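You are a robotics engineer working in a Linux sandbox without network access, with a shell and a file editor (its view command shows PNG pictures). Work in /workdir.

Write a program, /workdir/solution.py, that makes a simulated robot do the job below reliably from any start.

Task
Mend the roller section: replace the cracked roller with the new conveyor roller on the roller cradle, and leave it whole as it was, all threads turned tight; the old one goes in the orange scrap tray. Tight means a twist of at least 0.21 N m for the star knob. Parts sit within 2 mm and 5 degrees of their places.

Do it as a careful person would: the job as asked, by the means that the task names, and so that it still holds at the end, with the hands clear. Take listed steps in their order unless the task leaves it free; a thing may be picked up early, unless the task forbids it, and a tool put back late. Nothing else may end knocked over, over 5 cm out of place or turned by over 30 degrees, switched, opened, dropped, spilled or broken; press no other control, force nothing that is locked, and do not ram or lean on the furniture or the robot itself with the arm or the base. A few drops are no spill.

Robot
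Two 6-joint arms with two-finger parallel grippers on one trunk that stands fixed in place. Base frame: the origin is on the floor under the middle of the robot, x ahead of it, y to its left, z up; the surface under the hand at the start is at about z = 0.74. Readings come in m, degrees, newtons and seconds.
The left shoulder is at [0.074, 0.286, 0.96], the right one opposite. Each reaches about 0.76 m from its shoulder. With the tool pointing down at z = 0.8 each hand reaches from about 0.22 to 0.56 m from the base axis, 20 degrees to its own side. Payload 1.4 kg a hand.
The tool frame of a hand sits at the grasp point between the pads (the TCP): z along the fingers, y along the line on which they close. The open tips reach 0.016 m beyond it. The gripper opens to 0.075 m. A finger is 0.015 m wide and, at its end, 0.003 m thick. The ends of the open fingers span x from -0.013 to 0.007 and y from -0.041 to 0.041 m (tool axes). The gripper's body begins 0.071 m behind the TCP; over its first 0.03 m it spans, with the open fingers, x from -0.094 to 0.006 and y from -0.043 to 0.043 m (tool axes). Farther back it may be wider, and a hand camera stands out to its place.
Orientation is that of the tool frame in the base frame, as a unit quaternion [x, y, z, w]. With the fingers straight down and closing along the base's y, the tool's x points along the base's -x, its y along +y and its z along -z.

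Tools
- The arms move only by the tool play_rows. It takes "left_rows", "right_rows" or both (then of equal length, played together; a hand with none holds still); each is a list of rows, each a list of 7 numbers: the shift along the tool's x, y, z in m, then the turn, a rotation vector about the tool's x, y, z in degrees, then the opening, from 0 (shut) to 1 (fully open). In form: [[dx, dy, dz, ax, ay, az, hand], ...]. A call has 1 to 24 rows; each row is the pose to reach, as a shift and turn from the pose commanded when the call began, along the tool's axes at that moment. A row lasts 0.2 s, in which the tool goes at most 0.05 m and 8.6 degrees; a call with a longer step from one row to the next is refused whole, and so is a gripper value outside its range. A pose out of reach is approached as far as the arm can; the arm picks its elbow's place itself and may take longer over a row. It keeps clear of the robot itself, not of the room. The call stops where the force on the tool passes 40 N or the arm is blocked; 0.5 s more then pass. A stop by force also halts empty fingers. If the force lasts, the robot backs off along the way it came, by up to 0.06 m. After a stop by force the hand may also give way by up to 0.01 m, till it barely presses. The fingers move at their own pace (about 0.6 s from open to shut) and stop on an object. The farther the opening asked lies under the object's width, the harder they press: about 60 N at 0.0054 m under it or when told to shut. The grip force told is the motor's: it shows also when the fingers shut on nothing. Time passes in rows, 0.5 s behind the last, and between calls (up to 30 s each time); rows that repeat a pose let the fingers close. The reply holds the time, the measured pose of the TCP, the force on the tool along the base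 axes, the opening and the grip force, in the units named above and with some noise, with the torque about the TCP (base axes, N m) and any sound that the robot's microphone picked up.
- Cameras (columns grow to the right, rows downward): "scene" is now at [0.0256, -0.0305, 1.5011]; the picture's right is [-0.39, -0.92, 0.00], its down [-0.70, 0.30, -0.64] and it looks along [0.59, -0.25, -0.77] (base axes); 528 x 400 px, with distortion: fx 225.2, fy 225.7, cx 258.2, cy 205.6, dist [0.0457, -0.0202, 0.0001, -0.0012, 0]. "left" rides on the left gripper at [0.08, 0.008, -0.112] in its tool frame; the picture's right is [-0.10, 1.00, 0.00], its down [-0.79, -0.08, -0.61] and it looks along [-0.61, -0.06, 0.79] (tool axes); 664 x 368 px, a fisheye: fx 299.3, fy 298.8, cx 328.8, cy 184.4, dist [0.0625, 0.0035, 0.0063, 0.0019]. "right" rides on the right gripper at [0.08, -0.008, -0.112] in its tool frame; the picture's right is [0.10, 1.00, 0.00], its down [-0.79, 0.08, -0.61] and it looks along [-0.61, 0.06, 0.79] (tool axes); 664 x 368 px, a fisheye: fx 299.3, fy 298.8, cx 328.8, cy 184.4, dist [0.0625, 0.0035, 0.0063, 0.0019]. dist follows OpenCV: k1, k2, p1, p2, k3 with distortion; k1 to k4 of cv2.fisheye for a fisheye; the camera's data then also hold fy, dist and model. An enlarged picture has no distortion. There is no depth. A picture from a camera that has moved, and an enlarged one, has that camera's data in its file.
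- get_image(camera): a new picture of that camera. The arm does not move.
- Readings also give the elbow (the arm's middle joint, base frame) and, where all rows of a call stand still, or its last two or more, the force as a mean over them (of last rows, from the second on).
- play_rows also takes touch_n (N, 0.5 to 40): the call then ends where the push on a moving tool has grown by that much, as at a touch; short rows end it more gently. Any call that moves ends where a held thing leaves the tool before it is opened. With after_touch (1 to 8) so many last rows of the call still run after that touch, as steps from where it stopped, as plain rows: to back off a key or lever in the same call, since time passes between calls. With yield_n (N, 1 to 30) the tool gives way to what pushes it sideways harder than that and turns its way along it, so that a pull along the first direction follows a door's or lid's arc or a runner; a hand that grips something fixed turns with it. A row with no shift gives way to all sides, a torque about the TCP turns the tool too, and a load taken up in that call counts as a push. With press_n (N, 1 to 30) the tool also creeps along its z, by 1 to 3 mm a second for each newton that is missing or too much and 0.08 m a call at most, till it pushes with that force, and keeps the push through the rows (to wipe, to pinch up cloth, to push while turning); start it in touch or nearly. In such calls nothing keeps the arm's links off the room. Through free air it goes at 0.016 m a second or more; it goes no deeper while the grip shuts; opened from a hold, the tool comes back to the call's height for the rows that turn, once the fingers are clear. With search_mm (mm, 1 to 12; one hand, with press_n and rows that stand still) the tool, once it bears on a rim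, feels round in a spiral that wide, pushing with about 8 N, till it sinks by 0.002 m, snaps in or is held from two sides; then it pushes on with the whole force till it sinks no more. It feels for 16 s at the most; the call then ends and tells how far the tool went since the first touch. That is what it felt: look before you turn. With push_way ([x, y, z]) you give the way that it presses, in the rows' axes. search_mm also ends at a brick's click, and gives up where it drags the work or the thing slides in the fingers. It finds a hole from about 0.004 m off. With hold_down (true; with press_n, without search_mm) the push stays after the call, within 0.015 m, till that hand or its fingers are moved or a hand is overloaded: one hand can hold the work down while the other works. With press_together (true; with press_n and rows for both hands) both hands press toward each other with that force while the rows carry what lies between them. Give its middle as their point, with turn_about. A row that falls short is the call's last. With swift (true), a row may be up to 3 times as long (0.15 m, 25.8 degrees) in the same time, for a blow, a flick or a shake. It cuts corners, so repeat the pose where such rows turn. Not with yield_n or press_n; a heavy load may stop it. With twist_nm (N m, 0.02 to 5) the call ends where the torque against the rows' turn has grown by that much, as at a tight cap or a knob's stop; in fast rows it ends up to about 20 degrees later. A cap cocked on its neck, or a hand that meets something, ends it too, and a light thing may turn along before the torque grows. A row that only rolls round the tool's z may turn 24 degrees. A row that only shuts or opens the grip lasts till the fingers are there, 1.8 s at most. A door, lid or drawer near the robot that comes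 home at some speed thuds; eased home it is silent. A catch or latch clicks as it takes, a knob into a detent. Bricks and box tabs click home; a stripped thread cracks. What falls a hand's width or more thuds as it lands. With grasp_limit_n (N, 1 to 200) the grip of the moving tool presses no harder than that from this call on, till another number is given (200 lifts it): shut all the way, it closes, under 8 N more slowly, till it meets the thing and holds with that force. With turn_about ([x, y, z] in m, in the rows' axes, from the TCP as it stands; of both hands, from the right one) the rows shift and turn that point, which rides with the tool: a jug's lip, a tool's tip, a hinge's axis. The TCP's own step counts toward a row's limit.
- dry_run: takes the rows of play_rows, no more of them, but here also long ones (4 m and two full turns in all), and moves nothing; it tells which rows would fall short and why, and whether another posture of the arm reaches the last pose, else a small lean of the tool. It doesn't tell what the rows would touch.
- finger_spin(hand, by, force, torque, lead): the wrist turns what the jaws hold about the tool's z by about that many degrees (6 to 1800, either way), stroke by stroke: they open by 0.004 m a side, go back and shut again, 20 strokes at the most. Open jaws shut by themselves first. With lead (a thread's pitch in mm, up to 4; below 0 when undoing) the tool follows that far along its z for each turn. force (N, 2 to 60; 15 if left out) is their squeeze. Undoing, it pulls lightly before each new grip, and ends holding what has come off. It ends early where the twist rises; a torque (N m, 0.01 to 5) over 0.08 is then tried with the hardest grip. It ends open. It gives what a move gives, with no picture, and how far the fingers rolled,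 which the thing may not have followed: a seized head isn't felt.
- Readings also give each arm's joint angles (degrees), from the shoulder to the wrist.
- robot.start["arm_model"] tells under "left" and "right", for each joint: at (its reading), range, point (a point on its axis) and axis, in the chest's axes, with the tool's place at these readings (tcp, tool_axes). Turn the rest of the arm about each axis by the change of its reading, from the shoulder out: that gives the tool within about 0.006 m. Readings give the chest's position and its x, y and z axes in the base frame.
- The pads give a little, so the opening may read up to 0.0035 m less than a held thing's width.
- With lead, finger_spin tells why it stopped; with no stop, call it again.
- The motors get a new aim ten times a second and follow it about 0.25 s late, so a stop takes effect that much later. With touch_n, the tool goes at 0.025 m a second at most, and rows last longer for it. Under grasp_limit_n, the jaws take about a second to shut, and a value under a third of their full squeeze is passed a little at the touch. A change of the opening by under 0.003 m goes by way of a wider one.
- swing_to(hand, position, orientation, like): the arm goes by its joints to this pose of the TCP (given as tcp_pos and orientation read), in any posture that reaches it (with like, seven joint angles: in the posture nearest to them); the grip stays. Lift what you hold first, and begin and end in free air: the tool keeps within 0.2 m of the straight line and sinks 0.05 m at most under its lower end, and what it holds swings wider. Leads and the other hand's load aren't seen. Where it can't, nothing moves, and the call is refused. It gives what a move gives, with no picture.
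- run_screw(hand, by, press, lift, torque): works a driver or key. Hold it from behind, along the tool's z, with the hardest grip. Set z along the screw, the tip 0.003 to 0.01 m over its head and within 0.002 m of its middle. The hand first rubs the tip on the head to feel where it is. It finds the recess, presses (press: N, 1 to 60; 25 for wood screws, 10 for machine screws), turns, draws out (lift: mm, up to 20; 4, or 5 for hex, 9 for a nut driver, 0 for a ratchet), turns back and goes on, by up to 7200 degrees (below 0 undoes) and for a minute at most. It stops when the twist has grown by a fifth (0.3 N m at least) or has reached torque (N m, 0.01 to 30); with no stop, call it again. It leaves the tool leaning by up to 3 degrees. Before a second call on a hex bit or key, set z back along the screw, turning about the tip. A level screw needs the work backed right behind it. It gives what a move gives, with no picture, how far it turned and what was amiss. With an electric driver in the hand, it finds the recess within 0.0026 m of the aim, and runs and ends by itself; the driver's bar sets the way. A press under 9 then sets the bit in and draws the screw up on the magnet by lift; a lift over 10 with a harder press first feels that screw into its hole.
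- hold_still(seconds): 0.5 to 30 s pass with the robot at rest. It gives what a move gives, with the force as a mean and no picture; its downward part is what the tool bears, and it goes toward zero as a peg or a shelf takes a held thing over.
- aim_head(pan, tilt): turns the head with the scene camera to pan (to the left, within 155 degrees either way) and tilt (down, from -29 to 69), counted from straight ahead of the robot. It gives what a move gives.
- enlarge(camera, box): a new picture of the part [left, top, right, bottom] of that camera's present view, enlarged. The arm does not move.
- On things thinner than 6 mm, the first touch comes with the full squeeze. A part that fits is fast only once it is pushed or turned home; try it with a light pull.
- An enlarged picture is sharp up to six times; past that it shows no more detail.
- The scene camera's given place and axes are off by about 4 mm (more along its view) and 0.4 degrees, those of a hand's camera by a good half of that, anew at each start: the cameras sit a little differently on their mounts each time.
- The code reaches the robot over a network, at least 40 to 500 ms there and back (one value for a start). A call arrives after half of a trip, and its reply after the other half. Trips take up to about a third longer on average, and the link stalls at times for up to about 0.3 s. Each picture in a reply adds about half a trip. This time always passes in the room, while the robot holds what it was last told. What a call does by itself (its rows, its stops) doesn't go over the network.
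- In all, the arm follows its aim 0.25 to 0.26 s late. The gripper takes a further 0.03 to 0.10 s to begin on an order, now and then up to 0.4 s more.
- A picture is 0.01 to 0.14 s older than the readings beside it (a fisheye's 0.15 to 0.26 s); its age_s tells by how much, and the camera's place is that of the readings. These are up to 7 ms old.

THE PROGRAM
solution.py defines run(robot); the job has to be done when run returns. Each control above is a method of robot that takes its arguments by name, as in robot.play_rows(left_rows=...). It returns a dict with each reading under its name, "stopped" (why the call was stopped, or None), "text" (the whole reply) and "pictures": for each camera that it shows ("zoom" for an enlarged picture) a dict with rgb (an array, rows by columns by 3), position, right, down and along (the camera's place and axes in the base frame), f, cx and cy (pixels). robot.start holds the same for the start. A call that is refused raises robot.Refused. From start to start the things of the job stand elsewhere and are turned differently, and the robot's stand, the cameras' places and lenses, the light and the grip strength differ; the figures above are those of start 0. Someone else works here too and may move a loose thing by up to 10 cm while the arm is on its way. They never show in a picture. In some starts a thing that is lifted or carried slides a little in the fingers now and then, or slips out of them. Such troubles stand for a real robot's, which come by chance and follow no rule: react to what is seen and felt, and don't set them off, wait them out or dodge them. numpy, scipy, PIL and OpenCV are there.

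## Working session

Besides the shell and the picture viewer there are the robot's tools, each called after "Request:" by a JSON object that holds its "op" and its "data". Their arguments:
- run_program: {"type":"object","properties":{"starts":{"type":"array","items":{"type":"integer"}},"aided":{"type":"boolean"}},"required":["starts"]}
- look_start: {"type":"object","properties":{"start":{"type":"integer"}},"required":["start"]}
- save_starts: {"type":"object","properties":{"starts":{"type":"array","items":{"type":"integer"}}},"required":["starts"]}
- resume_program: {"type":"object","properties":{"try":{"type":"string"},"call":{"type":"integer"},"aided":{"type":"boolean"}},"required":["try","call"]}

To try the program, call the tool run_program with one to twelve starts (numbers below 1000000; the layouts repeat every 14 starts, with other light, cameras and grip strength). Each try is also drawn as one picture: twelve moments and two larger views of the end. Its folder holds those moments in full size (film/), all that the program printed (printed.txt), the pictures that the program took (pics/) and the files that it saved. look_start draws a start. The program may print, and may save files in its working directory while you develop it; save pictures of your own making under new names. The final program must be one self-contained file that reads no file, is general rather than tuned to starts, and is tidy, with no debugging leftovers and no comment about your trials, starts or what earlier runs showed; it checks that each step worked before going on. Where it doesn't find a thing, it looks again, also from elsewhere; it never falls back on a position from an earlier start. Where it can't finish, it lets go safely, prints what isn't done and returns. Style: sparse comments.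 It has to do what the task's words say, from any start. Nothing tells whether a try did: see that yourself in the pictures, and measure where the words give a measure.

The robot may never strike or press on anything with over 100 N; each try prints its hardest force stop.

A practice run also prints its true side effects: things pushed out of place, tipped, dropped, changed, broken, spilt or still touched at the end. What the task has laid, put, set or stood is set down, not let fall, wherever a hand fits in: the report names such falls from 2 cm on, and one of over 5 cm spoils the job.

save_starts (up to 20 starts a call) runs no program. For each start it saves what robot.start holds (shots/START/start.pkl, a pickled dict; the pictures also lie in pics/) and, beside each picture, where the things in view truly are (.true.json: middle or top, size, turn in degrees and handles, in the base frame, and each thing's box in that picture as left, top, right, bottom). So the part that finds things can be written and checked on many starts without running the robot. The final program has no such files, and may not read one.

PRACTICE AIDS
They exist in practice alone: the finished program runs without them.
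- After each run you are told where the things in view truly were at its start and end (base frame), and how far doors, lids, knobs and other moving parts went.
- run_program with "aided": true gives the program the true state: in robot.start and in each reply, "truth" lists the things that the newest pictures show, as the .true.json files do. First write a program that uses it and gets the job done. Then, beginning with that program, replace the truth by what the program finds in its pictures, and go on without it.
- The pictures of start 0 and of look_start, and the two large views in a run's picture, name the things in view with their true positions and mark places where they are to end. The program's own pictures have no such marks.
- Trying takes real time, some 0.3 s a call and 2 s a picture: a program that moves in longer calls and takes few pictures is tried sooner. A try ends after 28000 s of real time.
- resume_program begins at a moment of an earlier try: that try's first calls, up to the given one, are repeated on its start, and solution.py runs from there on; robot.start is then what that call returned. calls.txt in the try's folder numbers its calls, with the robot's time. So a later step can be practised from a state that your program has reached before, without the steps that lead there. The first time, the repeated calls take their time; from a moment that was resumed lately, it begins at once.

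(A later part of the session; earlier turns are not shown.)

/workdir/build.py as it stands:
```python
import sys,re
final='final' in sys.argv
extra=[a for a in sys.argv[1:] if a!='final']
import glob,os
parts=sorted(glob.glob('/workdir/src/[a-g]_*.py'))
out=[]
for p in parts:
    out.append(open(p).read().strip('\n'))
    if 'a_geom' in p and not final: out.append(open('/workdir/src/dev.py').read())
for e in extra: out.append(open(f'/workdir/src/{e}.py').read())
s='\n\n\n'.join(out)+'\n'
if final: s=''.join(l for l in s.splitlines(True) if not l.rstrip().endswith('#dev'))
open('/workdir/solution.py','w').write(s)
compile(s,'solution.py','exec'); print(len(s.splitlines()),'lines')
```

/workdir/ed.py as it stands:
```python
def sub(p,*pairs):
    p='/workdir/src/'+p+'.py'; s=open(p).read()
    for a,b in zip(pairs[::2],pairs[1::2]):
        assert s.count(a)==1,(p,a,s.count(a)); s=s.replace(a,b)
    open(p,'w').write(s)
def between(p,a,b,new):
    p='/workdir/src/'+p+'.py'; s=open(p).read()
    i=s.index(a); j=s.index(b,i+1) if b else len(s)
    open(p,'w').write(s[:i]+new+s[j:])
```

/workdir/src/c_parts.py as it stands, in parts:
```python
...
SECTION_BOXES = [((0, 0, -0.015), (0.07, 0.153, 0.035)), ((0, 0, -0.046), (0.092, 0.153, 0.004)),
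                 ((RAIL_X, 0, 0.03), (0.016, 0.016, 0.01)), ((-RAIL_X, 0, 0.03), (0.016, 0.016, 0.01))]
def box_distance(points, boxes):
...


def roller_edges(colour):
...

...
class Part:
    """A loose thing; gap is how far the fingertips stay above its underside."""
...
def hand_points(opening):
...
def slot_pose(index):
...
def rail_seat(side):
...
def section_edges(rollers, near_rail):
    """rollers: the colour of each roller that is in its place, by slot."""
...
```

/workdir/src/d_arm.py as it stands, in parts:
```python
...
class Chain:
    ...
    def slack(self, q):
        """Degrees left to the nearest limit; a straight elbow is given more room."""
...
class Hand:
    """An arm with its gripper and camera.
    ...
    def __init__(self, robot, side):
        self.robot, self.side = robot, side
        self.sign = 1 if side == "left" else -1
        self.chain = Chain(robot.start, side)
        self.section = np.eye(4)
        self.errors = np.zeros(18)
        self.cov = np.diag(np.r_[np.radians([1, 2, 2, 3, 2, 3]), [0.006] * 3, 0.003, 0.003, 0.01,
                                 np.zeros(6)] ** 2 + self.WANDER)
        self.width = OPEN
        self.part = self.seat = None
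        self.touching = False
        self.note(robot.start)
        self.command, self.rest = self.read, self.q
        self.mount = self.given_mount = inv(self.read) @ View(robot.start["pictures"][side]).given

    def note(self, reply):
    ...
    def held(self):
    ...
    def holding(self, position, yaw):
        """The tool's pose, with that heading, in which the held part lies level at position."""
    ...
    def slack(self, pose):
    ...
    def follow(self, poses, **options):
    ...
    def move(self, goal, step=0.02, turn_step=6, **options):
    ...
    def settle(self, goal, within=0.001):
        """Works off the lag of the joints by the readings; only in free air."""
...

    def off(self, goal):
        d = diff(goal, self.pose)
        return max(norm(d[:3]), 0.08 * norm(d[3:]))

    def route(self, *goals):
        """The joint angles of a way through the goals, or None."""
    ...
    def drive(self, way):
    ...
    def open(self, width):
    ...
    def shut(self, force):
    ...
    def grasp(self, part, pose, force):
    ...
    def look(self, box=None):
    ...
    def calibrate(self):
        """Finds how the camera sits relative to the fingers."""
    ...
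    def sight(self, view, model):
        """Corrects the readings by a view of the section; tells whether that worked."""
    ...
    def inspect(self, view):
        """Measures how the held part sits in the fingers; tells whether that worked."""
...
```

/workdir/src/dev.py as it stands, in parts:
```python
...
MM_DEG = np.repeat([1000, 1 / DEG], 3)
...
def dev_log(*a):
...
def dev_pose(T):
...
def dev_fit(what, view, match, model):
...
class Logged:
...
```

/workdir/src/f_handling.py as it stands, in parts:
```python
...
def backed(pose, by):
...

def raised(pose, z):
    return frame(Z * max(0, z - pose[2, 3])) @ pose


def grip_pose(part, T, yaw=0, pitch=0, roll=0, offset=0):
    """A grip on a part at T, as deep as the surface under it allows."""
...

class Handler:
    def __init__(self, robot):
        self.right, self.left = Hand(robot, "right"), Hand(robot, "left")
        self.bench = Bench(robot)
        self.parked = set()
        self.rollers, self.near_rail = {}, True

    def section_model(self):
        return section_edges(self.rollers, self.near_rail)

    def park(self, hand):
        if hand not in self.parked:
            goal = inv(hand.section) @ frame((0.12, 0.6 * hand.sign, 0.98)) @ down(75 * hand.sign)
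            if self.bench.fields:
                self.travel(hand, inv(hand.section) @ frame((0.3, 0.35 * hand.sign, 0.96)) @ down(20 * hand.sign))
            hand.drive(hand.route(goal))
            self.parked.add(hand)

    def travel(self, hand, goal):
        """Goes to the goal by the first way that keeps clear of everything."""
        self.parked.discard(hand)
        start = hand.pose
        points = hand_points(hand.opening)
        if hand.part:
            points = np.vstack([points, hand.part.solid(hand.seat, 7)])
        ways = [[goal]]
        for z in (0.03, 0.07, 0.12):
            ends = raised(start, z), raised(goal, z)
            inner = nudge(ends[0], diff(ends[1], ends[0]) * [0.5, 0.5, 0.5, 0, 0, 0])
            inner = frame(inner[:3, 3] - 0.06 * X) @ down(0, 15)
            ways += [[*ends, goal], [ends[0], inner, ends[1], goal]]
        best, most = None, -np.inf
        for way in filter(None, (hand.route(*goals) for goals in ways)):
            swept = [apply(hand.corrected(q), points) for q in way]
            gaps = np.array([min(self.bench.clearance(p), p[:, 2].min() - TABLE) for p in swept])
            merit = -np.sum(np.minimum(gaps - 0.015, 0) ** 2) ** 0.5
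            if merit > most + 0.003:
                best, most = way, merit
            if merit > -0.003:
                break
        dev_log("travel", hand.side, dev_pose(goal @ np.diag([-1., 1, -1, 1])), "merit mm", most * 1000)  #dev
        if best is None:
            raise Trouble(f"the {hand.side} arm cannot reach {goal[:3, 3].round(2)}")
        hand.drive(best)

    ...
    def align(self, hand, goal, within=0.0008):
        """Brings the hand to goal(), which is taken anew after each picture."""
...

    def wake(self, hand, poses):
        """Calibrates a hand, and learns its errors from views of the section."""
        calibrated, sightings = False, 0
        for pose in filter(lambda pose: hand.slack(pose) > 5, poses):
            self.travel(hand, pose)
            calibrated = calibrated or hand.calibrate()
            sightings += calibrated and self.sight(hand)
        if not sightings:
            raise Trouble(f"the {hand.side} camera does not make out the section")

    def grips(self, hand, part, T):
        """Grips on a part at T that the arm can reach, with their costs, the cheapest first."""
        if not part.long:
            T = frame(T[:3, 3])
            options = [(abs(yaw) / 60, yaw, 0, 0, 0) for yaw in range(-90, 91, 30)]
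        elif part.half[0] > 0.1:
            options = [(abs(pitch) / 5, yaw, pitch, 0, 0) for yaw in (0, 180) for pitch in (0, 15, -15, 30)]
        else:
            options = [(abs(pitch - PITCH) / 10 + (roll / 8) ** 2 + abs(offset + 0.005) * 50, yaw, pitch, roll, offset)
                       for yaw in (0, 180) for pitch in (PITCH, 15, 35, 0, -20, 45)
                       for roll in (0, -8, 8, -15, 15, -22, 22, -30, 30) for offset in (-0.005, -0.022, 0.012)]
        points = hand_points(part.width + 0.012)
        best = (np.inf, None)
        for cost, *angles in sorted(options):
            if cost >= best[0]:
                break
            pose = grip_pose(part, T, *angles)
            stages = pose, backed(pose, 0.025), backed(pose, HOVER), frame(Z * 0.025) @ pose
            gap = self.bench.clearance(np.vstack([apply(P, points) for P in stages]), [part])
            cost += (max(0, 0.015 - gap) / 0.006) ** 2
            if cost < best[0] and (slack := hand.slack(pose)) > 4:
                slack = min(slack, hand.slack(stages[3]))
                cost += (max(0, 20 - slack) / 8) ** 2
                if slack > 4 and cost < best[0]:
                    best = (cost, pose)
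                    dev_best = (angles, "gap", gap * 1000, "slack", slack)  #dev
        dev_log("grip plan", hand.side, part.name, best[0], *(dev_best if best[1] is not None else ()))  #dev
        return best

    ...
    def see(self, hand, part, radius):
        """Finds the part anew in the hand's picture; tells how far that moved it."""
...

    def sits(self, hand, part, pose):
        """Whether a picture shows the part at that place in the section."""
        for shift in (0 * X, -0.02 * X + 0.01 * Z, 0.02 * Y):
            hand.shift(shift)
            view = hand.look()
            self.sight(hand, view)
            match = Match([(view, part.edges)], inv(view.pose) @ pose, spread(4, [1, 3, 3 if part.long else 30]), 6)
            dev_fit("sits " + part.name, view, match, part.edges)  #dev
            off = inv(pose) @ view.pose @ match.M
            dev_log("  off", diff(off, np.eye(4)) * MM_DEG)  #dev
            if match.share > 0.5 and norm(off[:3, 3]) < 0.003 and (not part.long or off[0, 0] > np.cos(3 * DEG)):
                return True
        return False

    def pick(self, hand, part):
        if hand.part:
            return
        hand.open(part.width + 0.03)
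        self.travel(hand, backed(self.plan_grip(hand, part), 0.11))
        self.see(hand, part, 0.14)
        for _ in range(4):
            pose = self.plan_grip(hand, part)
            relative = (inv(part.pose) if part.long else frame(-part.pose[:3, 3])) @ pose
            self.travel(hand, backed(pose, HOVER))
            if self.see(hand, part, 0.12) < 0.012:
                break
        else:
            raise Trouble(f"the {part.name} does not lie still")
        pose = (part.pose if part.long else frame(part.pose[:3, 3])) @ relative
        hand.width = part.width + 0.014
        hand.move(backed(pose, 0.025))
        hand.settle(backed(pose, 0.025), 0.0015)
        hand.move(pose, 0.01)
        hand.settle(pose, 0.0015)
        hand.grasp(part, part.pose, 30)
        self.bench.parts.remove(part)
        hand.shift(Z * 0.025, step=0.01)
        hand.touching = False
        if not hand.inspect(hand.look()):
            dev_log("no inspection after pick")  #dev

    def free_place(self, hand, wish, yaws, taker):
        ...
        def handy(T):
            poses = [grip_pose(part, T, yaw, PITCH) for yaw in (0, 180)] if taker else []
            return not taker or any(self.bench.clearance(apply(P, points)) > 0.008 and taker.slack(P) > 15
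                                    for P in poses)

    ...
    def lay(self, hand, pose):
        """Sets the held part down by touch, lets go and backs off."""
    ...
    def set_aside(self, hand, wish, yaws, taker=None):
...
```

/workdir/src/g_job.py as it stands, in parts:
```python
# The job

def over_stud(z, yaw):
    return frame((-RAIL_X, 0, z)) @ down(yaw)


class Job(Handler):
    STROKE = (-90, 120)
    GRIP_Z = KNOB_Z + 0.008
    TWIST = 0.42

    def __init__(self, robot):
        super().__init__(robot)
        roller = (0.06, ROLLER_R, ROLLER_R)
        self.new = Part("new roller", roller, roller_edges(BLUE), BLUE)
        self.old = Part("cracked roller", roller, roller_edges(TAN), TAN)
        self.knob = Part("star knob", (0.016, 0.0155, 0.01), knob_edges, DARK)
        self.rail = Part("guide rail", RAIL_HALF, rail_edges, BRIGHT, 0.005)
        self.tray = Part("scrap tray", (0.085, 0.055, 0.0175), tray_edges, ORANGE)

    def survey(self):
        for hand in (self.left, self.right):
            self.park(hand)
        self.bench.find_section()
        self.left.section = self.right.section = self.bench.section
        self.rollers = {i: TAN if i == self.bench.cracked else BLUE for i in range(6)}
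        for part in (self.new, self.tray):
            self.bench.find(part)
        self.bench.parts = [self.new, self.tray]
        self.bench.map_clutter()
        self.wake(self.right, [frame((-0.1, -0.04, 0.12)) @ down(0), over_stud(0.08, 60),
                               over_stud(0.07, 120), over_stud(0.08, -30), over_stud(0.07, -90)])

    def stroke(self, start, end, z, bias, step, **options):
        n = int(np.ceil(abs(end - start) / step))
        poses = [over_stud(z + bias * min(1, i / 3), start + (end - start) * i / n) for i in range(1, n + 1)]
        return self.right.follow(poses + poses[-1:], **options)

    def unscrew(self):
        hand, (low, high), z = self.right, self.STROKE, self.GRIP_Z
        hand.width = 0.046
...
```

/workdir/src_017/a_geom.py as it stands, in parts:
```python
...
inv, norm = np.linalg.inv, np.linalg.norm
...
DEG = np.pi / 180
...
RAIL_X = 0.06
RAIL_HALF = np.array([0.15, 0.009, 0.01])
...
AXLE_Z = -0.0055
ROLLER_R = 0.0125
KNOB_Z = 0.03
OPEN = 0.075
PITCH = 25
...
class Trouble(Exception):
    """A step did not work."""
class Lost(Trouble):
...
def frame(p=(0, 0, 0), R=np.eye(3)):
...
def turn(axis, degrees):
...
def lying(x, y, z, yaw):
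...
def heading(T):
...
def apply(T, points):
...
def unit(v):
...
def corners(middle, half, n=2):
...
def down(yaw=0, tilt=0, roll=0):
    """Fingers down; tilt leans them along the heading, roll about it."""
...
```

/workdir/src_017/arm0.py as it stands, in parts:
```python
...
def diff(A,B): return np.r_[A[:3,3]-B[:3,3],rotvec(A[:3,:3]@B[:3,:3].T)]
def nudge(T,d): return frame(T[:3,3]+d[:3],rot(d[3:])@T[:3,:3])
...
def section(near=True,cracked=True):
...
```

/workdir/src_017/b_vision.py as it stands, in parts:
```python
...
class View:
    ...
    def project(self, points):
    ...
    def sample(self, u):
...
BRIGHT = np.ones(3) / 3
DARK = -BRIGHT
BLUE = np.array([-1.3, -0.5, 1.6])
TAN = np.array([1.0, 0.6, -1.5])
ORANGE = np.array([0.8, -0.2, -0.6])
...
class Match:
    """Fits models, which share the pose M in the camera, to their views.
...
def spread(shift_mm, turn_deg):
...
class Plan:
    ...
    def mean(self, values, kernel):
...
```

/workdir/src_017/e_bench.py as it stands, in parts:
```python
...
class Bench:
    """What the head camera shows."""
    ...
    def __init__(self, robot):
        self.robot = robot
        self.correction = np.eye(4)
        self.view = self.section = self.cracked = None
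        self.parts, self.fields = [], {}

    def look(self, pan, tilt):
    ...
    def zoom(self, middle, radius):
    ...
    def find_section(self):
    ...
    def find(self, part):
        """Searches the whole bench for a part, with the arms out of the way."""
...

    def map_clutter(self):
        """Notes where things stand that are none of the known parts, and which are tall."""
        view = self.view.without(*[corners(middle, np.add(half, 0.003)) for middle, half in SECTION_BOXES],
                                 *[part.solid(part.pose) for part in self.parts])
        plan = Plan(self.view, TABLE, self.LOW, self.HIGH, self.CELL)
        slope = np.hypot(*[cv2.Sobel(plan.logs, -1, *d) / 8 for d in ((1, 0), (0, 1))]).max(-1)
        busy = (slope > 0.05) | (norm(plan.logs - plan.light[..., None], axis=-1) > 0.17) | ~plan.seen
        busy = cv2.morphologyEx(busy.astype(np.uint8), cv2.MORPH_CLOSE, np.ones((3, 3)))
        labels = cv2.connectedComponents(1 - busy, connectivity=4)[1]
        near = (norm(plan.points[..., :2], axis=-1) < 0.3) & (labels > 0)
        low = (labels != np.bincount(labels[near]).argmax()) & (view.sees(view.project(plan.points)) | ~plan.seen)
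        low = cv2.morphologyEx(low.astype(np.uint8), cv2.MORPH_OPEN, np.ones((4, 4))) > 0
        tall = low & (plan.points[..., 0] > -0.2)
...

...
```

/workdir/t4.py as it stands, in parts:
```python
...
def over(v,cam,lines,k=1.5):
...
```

View /workdir/pics/a.png

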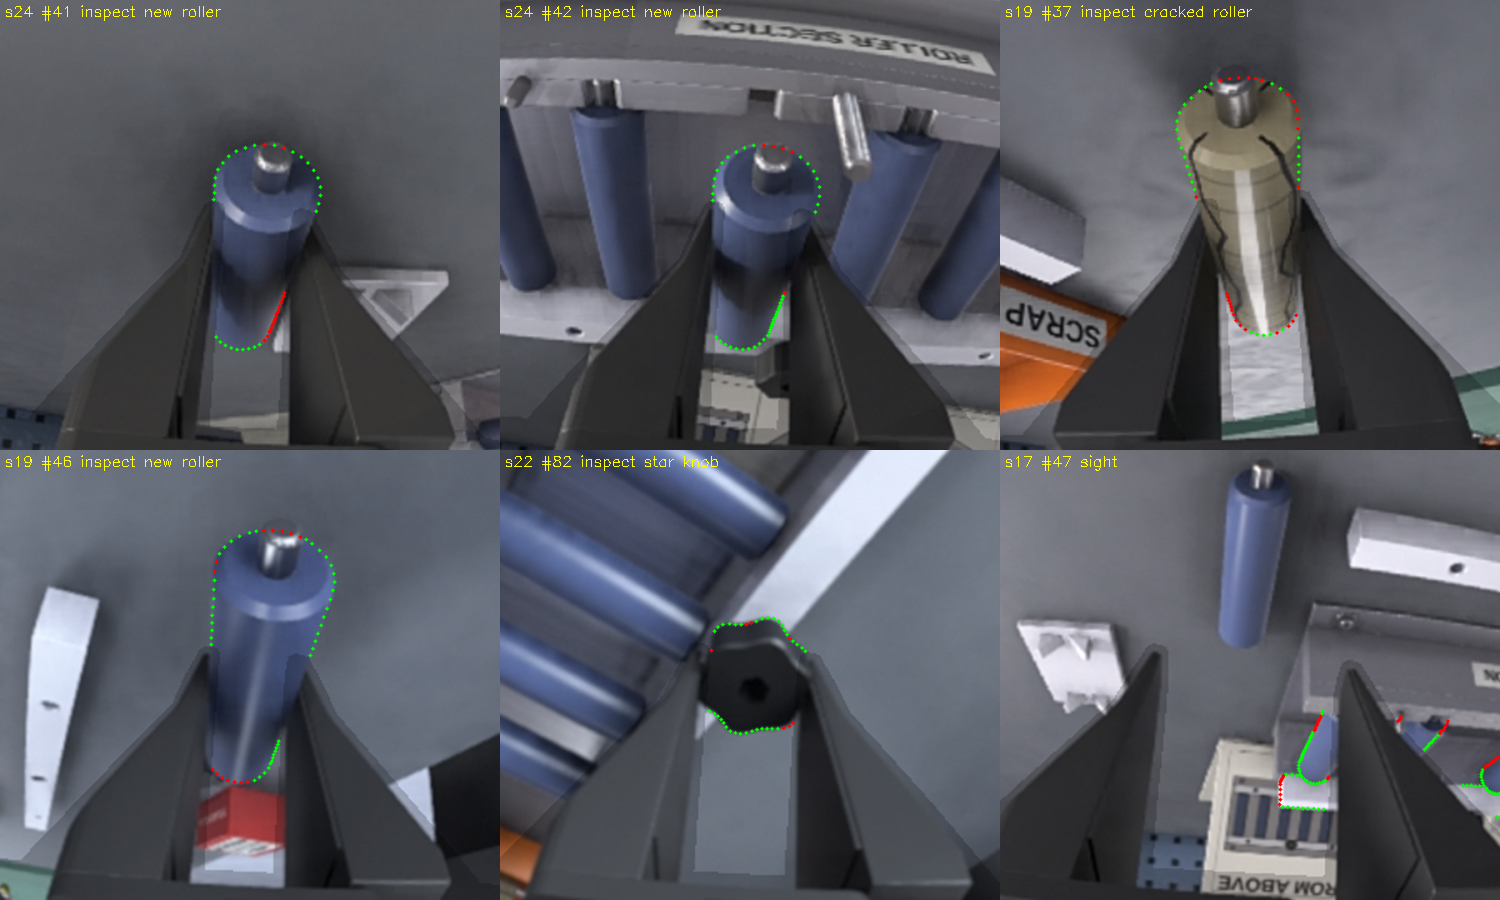

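```bash
cd /workdir; python3 - <<'E'
from ed import *
sub('d_arm','''    def off(self, goal):''','''    def creep(self, start, way, arrived, step=0.0025):
        """Edges on from start, working off the lag across the way; False where it stalls."""
        self.touching, stalls = True, 0
        for i in range(1, 20):
            before = self.pose[:3, 3] @ way
            self.follow([frame(way * step * i) @ start] * 2)
            if arrived():
                return True
            stalls = stalls + 1 if i * step > 0.006 and self.pose[:3, 3] @ way < before + 0.3 * step else 0
            if stalls == 2:
                break
            lag, along = diff(self.read, self.command), self.section[:3, :3] @ way
            lag[:3] -= along * (lag[:3] @ along)
            self.command = nudge(self.command, 0.5 * lag)
        return False

    def off(self, goal):''',
'''        self.touching = False
        self.note(robot.start)''','''        self.touching = self.awake = self.parked = False
        self.note(robot.start)''')
sub('e_bench','''        self.parts, self.fields = [], {}
''','''        self.parts, self.fields = [], {}
''','''    def map_clutter(self):''','''    def filled(self, tray):
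        """Whether something the size of a roller lies in the tray."""
        view = self.zoom(tray.pose[:3, 3], 0.11)
        inside = apply(tray.pose, corners((0, 0, tray.half[2]), (0.075, 0.045, 0), 24))
        orange = np.log(view.sample(view.project(inside)[None])[0] + 4) @ ORANGE
        dev_log("filled", np.mean(orange < 0.5 * np.median(orange)), np.median(orange))  #dev
        return np.mean(orange < 0.5 * np.median(orange)) > 0.06

    def map_clutter(self):''')
between('f_handling','class Handler:','    def travel(self','''class Handler:
    HAND_OVER = (-0.15, 0.22)

    def __init__(self, robot):
        self.hands = self.right, self.left = Hand(robot, "right"), Hand(robot, "left")
        self.bench = Bench(robot)
        self.rollers, self.near_rail = {}, True

    def section_model(self):
        return section_edges(self.rollers, self.near_rail)

    def park(self, hand):
        if not hand.parked:
            goal = inv(hand.section) @ frame((0.12, 0.6 * hand.sign, 0.98)) @ down(75 * hand.sign)
            if self.bench.fields:
                self.travel(hand, inv(hand.section) @ frame((0.3, 0.35 * hand.sign, 0.96)) @ down(20 * hand.sign))
            hand.drive(hand.route(goal))
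            hand.parked = True

''')
sub('f_handling','''        self.parked.discard(hand)
''','''        hand.parked = False
''','''[(abs(pitch) / 5, yaw, pitch, 0, 0) for yaw in (0, 180)''','''[(abs(pitch) / 5 + yaw / 30, yaw, pitch, 0, 0) for yaw in (0, 180)''')
between('f_handling','    def wake(self','    def grips(self','''    def use(self, hand):
        """Clears the bench for a hand; the first time, learns its errors from views of the section."""
        self.park(self.hands[hand is self.right])
        if hand.awake:
            return
        if hand is self.right:
            poses = [frame((-0.1, -0.04, 0.12)) @ down(0), over_stud(0.08, 60), over_stud(0.07, 120),
                     over_stud(0.08, -30), over_stud(0.07, -90)]
        else:
            poses = [frame((-0.1, 0.15, 0.12)) @ down(-65, 15), frame((-0.11, 0.12, 0.1)) @ down(-30, 20),
                     frame((-0.08, 0.14, 0.09)) @ down(10, 20)]
        calibrated = False
        for pose in filter(lambda pose: hand.slack(pose) > 5, poses):
            self.travel(hand, pose)
            calibrated = calibrated or hand.calibrate()
            hand.awake |= calibrated and self.sight(hand)
        if not hand.awake:
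            raise Trouble(f"the {hand.side} camera does not make out the section")

''')
between('f_handling','    def sits(self','        hand.open(part.width + 0.03)','''    def sits(self, hand, part, pose):
        """Whether a picture shows the part at that place in the section."""
        for shift in (Z * 0.05, X * -0.02, Y * 0.02):
            hand.shift(shift, step=0.015)
            view = hand.look()
            self.sight(hand, view)
            match = max((Match([(view, part.edges)], inv(view.pose) @ pose @ turn(Z, a), spread(3, [1, 3, 5]), 6)
                         for a in ([0] if part.long else range(0, 60, 15))), key=lambda match: match.count)
            off = inv(pose) @ view.pose @ match.M
            dev_fit("sits " + part.name, view, match, part.edges)  #dev
            dev_log("  off", diff(off, np.eye(4)) * MM_DEG)  #dev
            if match.share > 0.45 and norm(off[:3, 3]) < 0.005 and (not part.long or off[0, 0] > np.cos(3 * DEG)):
                return True
        return False

    def fetch(self, hand, part):
        """Picks a part up; where it lies badly for that hand, the other brings it over."""
        other = self.hands[hand is self.right]
        cost = self.grips(hand, part, part.pose)[0]
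        if cost > 40 and self.grips(other, part, part.pose)[0] < cost / 2:
            self.pick(other, part)
            self.set_aside(other, self.HAND_OVER, (0, 30, 60, 90, -30, -60), hand)
        self.pick(hand, part)

    def pick(self, hand, part):
        self.use(hand)
''')
sub('f_handling','''def raised(pose, z):''','''def over_stud(z, yaw):
    return frame((-RAIL_X, 0, z)) @ down(yaw)


def raised(pose, z):''',
'''            poses = [grip_pose(part, T, yaw, PITCH) for yaw in (0, 180)] if taker else []
''','''            poses = [grip_pose(part, T, yaw, PITCH * part.long) for yaw in (0, 180)] if taker else []
''')
open('src/g_job.py','w').write('''# The job

class Job(Handler):
    STROKE = (-90, 120)
    GRIP_Z = KNOB_Z + 0.011
    TWIST = 0.42

    def __init__(self, robot):
        super().__init__(robot)
        self.robot = robot
        roller = (0.06, ROLLER_R, ROLLER_R)
        self.new = Part("new roller", roller, roller_edges(BLUE), BLUE)
        self.old = Part("cracked roller", roller, roller_edges(TAN), TAN)
        self.knob = Part("star knob", (0.016, 0.0155, 0.01), knob_edges, DARK)
        self.rail = Part("guide rail", RAIL_HALF, rail_edges, BRIGHT, 0.005)
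        self.tray = Part("scrap tray", (0.085, 0.055, 0.0175), tray_edges, ORANGE)
        self.old.fitted = self.knob.fitted = self.rail.fitted = True

    def survey(self):
        for hand in self.hands:
            self.park(hand)
        self.bench.find_section()
        self.left.section = self.right.section = self.bench.section
        self.rollers = {i: TAN if i == self.bench.cracked else BLUE for i in range(6)}
        self.take_stock()

    def take_stock(self):
        """Looks from the head where the loose things are."""
        for hand in self.hands:
            self.park(hand)
        self.bench.look(*Bench.HEAD[0])
        self.bench.parts = [part for part in (self.tray, self.new, self.old, self.rail, self.knob) if not part.fitted]
        for part in self.bench.parts:
            self.bench.find(part)
        self.bench.map_clutter()

    def stroke(self, start, end, z, bias, step, **options):
        n = int(np.ceil(abs(end - start) / step))
        poses = [over_stud(z + bias * min(1, i / 3), start + (end - start) * i / n) for i in range(1, n + 1)]
        return self.right.follow(poses + poses[-1:], **options)

    def regrip(self, start, end, z, force, look):
        hand = self.right
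        hand.move(over_stud(z, start))
        hand.open(0.046)
        self.stroke(start, end, z, 0, 22, swift=True)
        self.grip_knob(z, end, force, look)

    def grip_knob(self, z, yaw, force, look):
        if look:
            self.align(self.right, lambda: over_stud(z, yaw), 0.001)
        self.right.settle(over_stud(z, yaw), 0.002)
        self.right.grasp(self.knob, frame((-RAIL_X, 0, z - self.GRIP_Z + KNOB_Z)), force)

    def unscrew(self):
        hand, (low, high), z = self.right, self.STROKE, self.GRIP_Z
        hand.width = 0.046
        self.travel(hand, over_stud(0.07, low))
        hand.move(over_stud(z, low), 0.01)
        self.grip_knob(z, low, 60, True)
        for count in range(1, 25):
            before = hand.pose[2, 3]
            self.stroke(low, high, z, 0.01, 15, swift=True)
            if hand.pose[2, 3] > before + 0.0045:
                hand.shift(Z * 0.008, step=0.004)
                if hand.pose[2, 3] > before + 0.011:
                    self.knob.fitted = False
                    hand.move(over_stud(0.075, high), 0.01)
                    hand.touching = False
                    return hand.inspect(hand.look())
            z = min(z + 0.00058, self.GRIP_Z + 0.006)
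            self.regrip(high, low, z, 25, count % 4 == 0)
        raise Trouble("the star knob does not come off")

    def lift_rail(self):
        hand, pose = self.right, grip_pose(self.rail, rail_seat(-1))
        hand.width = 0.034
        self.travel(hand, backed(pose, 0.04))
        self.align(hand, lambda: backed(pose, 0.025), 0.001)
        hand.move(pose, 0.01)
        hand.settle(pose, 0.001)
        hand.grasp(self.rail, rail_seat(-1), 60)
        self.rail.fitted = self.near_rail = False
        if not hand.creep(pose, Z, lambda: hand.held[2, 3] > 0.05, 0.006):
            self.rail.fitted = self.near_rail = True
            raise Trouble("the guide rail does not come off")
        hand.touching = False
        hand.shift((-0.04, 0, 0.005))
        hand.inspect(hand.look())

    def tilted(self, angle, out, up=0):
        """The tool's pose for a roller with its near end raised, drawn out along its axis."""
        pivot = frame(X * 0.054)
        roller = slot_pose(self.bench.cracked) @ pivot @ turn(Y, angle) @ inv(pivot) @ frame(-X * out)
        return frame(Z * up) @ roller @ inv(self.right.seat)

    def draw_out(self):
        hand, slot = self.right, slot_pose(self.bench.cracked)
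        pose = grip_pose(self.old, slot, 0, PITCH, 0, -0.005)
        hand.width = 0.04
        self.travel(hand, frame(Z * 0.06) @ pose)
        self.align(hand, lambda: frame(Z * 0.028) @ pose, 0.001)
        hand.move(pose, 0.01)
        hand.settle(pose, 0.001)
        hand.grasp(self.old, slot, 30)
        self.old.fitted = False
        self.rollers.pop(self.bench.cracked, None)
        way = [(3, 0), (6, 0.001), (9, 0.002), (12, 0.003), (12, 0.008), (12, 0.014), (12, 0.02),
               (12, 0.02, 0.01), (12, 0.02, 0.025), (12, 0.02, 0.04), (12, 0.02, 0.055)]
        hand.follow([self.tilted(*step) for step in way for _ in range(2)])
        hand.touching = False
        hand.inspect(hand.look())

    def take_off(self, part, loosen, wish, yaws, taker=None):
        self.use(self.right)
        if part.fitted:
            loosen()
        else:
            self.fetch(self.right, part)
        self.set_aside(self.right, wish, yaws, taker)

    def take_knob_off(self):
        self.take_off(self.knob, self.unscrew, (-0.22, 0.03), (0, 45, -45))

    def take_rail_off(self):
        self.take_off(self.rail, self.lift_rail, (-0.135, 0), (90, 75, 105))

    def take_old_out(self):
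        self.take_off(self.old, self.draw_out, self.HAND_OVER, (0, 30, 60, 90), self.left)

    def scrap_old(self):
        hand = self.left
        self.fetch(hand, self.old)
        for _ in range(4):
            yaw = (heading(self.tray.pose) + 90) % 180 - 90
            middle = apply(self.tray.pose, (0, 0, ROLLER_R - 0.0135))
            self.travel(hand, lying(*middle + (0, 0, 0.07), yaw) @ frame(-X * 0.075) @ down(0, 15))
            if self.see(hand, self.tray, 0.14) < 0.02:
                break
        else:
            raise Trouble("the scrap tray does not stand still")
        hand.inspect(hand.look())
        pose = hand.holding(apply(self.tray.pose, (0, 0, ROLLER_R - 0.0135)), (heading(self.tray.pose) + 90) % 180 - 90)
        self.travel(hand, frame(Z * 0.05) @ pose)
        if self.see(hand, self.tray, 0.14) > 0.025:
            raise Trouble("the scrap tray was moved")
        self.lay(hand, pose)
        self.bench.parts.remove(self.old)
        self.old.fitted = True
        self.take_stock()
        if not self.bench.filled(self.tray):
            self.old.fitted = False
            raise Trouble("the cracked roller is not in the scrap tray")

    def fits_in(self):
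        """Whether the fingers keep clear of the section with the roller held as it is."""
        boxes = [((RAIL_X, 0, -0.015), (0.009, 0.15, 0.035)), ((-RAIL_X, 0, -0.025), (0.009, 0.15, 0.025)),
                 SECTION_BOXES[2], ((-RAIL_X, 0, 0.016), (0.004, 0.004, 0.016))]
        poses = [self.tilted(*step) for step in ((0, 0), (13, 0), (13, 0.02))]
        return inv(self.right.seat)[2, 3] < 0.011 and all(
            self.right.slack(pose) > 8 and box_distance(apply(pose, hand_points(0.04)), boxes) > 0.006 for pose in poses)

    def feel_in(self, start, way, across, arrived):
        """Edges the held part in from start(); where it stalls, tries again a little to the side."""
        hand = self.right
        for i in range(20):
            if i % 4 == 0:
                self.align(hand, start, 0.001)
            pose = frame(np.sqrt(i) * (np.cos(2.4 * i) * across[0] + np.sin(2.4 * i) * across[1])) @ start()
            hand.settle(pose, 0.001)
            went = hand.creep(pose, way, arrived)
            dev_log("  hop", i, went, apply(hand.held, X * 0.06 * (hand.part is self.new)) * 1000)  #dev
            if went:
                return
            hand.move(pose, 0.005)
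            hand.touching = False
        raise Trouble(f"the {hand.part.name} does not go into its place")

    def leave(self, pose):
        """Lets go of a part in its place, and checks that it stays there."""
        hand = self.right
        part = hand.part
        hand.open(part.width + 0.014)
        if not self.sits(hand, part, pose):
            raise Lost(part, "does not sit in its place")
        part.fitted = True

    def put_new_in(self):
        hand = self.right
        self.fetch(hand, self.new)
        if not self.fits_in():
            self.set_aside(hand, (-0.15, -0.18), (0, -30, 30))
            self.pick(hand, self.new)
        self.travel(hand, self.tilted(13, 0.017, 0.06))
        self.align(hand, lambda: self.tilted(13, 0.017, 0.03), 0.0015)
        hand.move(self.tilted(13, 0.016), 0.01)
        self.feel_in(lambda: self.tilted(13, 0.016, -0.0007), unit(X - 0.1 * Z), (Y * 0.0004, Z * 0.0008),
                     lambda: apply(hand.held, X * 0.06)[0] > 0.055)
        hand.follow([self.tilted(angle, -0.003) for angle in (12, 11, 10, 9, 8, 6, 4, 2)]
                    + [self.tilted(0, -0.001)] + [self.tilted(0, 0, -0.004)] * 2)
        dev_log("  down", dev_pose(hand.held))  #dev
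        if hand.held[2, 3] > AXLE_Z + 0.0045 or abs(hand.held[0, 3]) > 0.005:
            hand.follow([self.tilted(*step) for step in ((4, 0), (8, 0), (12, 0), (13, 0.01), (13, 0.02), (13, 0.02))])
            raise Trouble("the new roller does not go down into its slots")
        self.leave(slot_pose(self.bench.cracked))
        self.rollers[self.bench.cracked] = BLUE

    def put_rail_on(self):
        hand = self.right
        self.fetch(hand, self.rail)

        def at(z, yaw=0):
            return lying(-RAIL_X, 0, z, 90 + yaw) @ inv(hand.seat)

        self.travel(hand, at(0.06))
        self.feel_in(lambda: at(0.049), -Z, (X * 0.0005, Y * 0.0005), lambda: hand.held[2, 3] < 0.037)
        for yaw in (0, 0.5, -0.5, 1, -1, 1.6, -1.6):
            hand.move(at(0.028, yaw), 0.005)
            if hand.creep(at(0.028, yaw), -Z, lambda: hand.held[2, 3] < 0.013, 0.004):
                break
            dev_log("  pins", dev_pose(hand.held))  #dev
        else:
            raise Trouble("the guide rail does not go onto its pins")
        hand.shift(-Z * 0.004)
        dev_log("  pressed", dev_pose(hand.held))  #dev
        hand.move(at(RAIL_HALF[2] - 0.002))
        self.leave(rail_seat(-1))
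        self.near_rail = True

    def start_knob(self):
        hand, (low, high) = self.right, self.STROKE
        self.fetch(hand, self.knob)

        def at(z, yaw=high):
            return hand.holding((-RAIL_X, 0, z), yaw)

        self.travel(hand, at(0.07))
        self.feel_in(lambda: at(0.049), -Z, (X * 0.0005, Y * 0.0005), lambda: hand.held[2, 3] < 0.0388)
        hand.shut(10)
        hand.follow([at(0.032, yaw) for yaw in np.linspace(high, low, 28)[1:]])
        dev_log("  started", dev_pose(hand.held))  #dev
        self.knob.fitted = True

    def put_knob_on(self):
        hand, (low, high), z = self.right, self.STROKE, self.GRIP_Z + 0.005
        if self.knob.fitted:
            hand.width = 0.046
            self.travel(hand, over_stud(0.075, low))
        else:
            self.start_knob()
        for count in range(20):
            self.regrip(low, high, z, 10, count % 4 == 0)
            if self.stroke(high, low, z, -0.005 if count < 3 else -0.002, 8.3, twist_nm=0.12):
                dev_log("  strokes", count)  #dev
                hand.open(0.046)
                if not self.sits(hand, self.knob, frame((-RAIL_X, 0, KNOB_Z))):
                    break
                return
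            z = max(z - 0.00058, self.GRIP_Z)
        raise Trouble("the star knob does not run down its thread")

    def tighten(self, side):
        """Turns a seated knob on in small steps till the twist is well over what is asked."""
        hand, lean = self.right, 30 * (side > 0)

        def at(yaw, up=0):
            return lying(side * RAIL_X, 0, self.GRIP_Z + up, yaw) @ frame(-X * 0.012 * np.sin(lean * DEG)) @ down(0, lean)

        hand.width = 0.046
        self.travel(hand, at(20, 0.035))
        self.align(hand, lambda: at(45, 0.025), 0.001)
        for _ in range(4):
            hand.move(at(45), 0.01)
            hand.settle(at(45))
            hand.grasp(self.knob, frame((side * RAIL_X, 0, KNOB_Z)), 60)
            twists = [0, 0]
            for yaw in range(42, -19, -3):
                hand.follow([at(yaw)] * 2)
                twists.append(hand.moment[2])
                if tight := np.mean(twists[-3:]) > self.TWIST:
                    break
            dev_log("  twists", np.array(twists[2:]) * 100)  #dev
            hand.move(at(yaw + 3))
            hand.open(0.046)
            if tight:
                return hand.shift(Z * 0.04)
        raise Trouble("a star knob does not get tight")

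    def let_go(self):
        """Frees the hands after a mishap: what they hold is set down on the bench."""
        for hand in self.hands:
            if hand.parked or not self.bench.fields:
                continue
            if not hand.part or hand.part.fitted:
                hand.open(min(OPEN, hand.opening + 0.015))
            hand.move(frame(Z * 0.04) @ hand.pose, 0.01)
            hand.touching = False
            if hand.part:
                hand.inspect(hand.look())
                self.set_aside(hand, (-0.17, 0.1 * hand.sign), (0, 90, 45, -45))
            self.park(hand)

    def attempt(self, step):
        for tries in range(4):
            try:
                if tries:
                    self.let_go()
                    if step != self.survey:
                        self.take_stock()
                return step()
            except (Trouble, self.robot.Refused) as trouble:
                dev_log("TROUBLE", trouble)  #dev
                if tries == 3:
                    raise

    def run(self):
        steps = [("find the section, the new roller and the tray", self.survey),
                 ("take the star knob off", self.take_knob_off),
                 ("take the guide rail off", self.take_rail_off),
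                 ("take the cracked roller out", self.take_old_out),
                 ("lay it in the scrap tray", self.scrap_old),
                 ("put the new roller in", self.put_new_in),
                 ("put the guide rail on", self.put_rail_on),
                 ("screw the star knob on", self.put_knob_on),
                 ("tighten it", lambda: self.tighten(-1)),
                 ("tighten the far star knob", lambda: self.tighten(1))]
        for i, (_, step) in enumerate(steps):
            try:
                self.attempt(step)
            except (Trouble, self.robot.Refused) as trouble:
                print(f"Stopped because {trouble}. Not done:", "; ".join(name for name, _ in steps[i:]))
                break
        for _ in range(2):
            try:
                return self.let_go()
            except (Trouble, self.robot.Refused) as trouble:
                print("The hands are not clear:", trouble)


def run(robot):
    robot = Logged(robot)  #dev
    Job(robot).run()
''')
E
python3 build.py
```

```text
1556 lines
```

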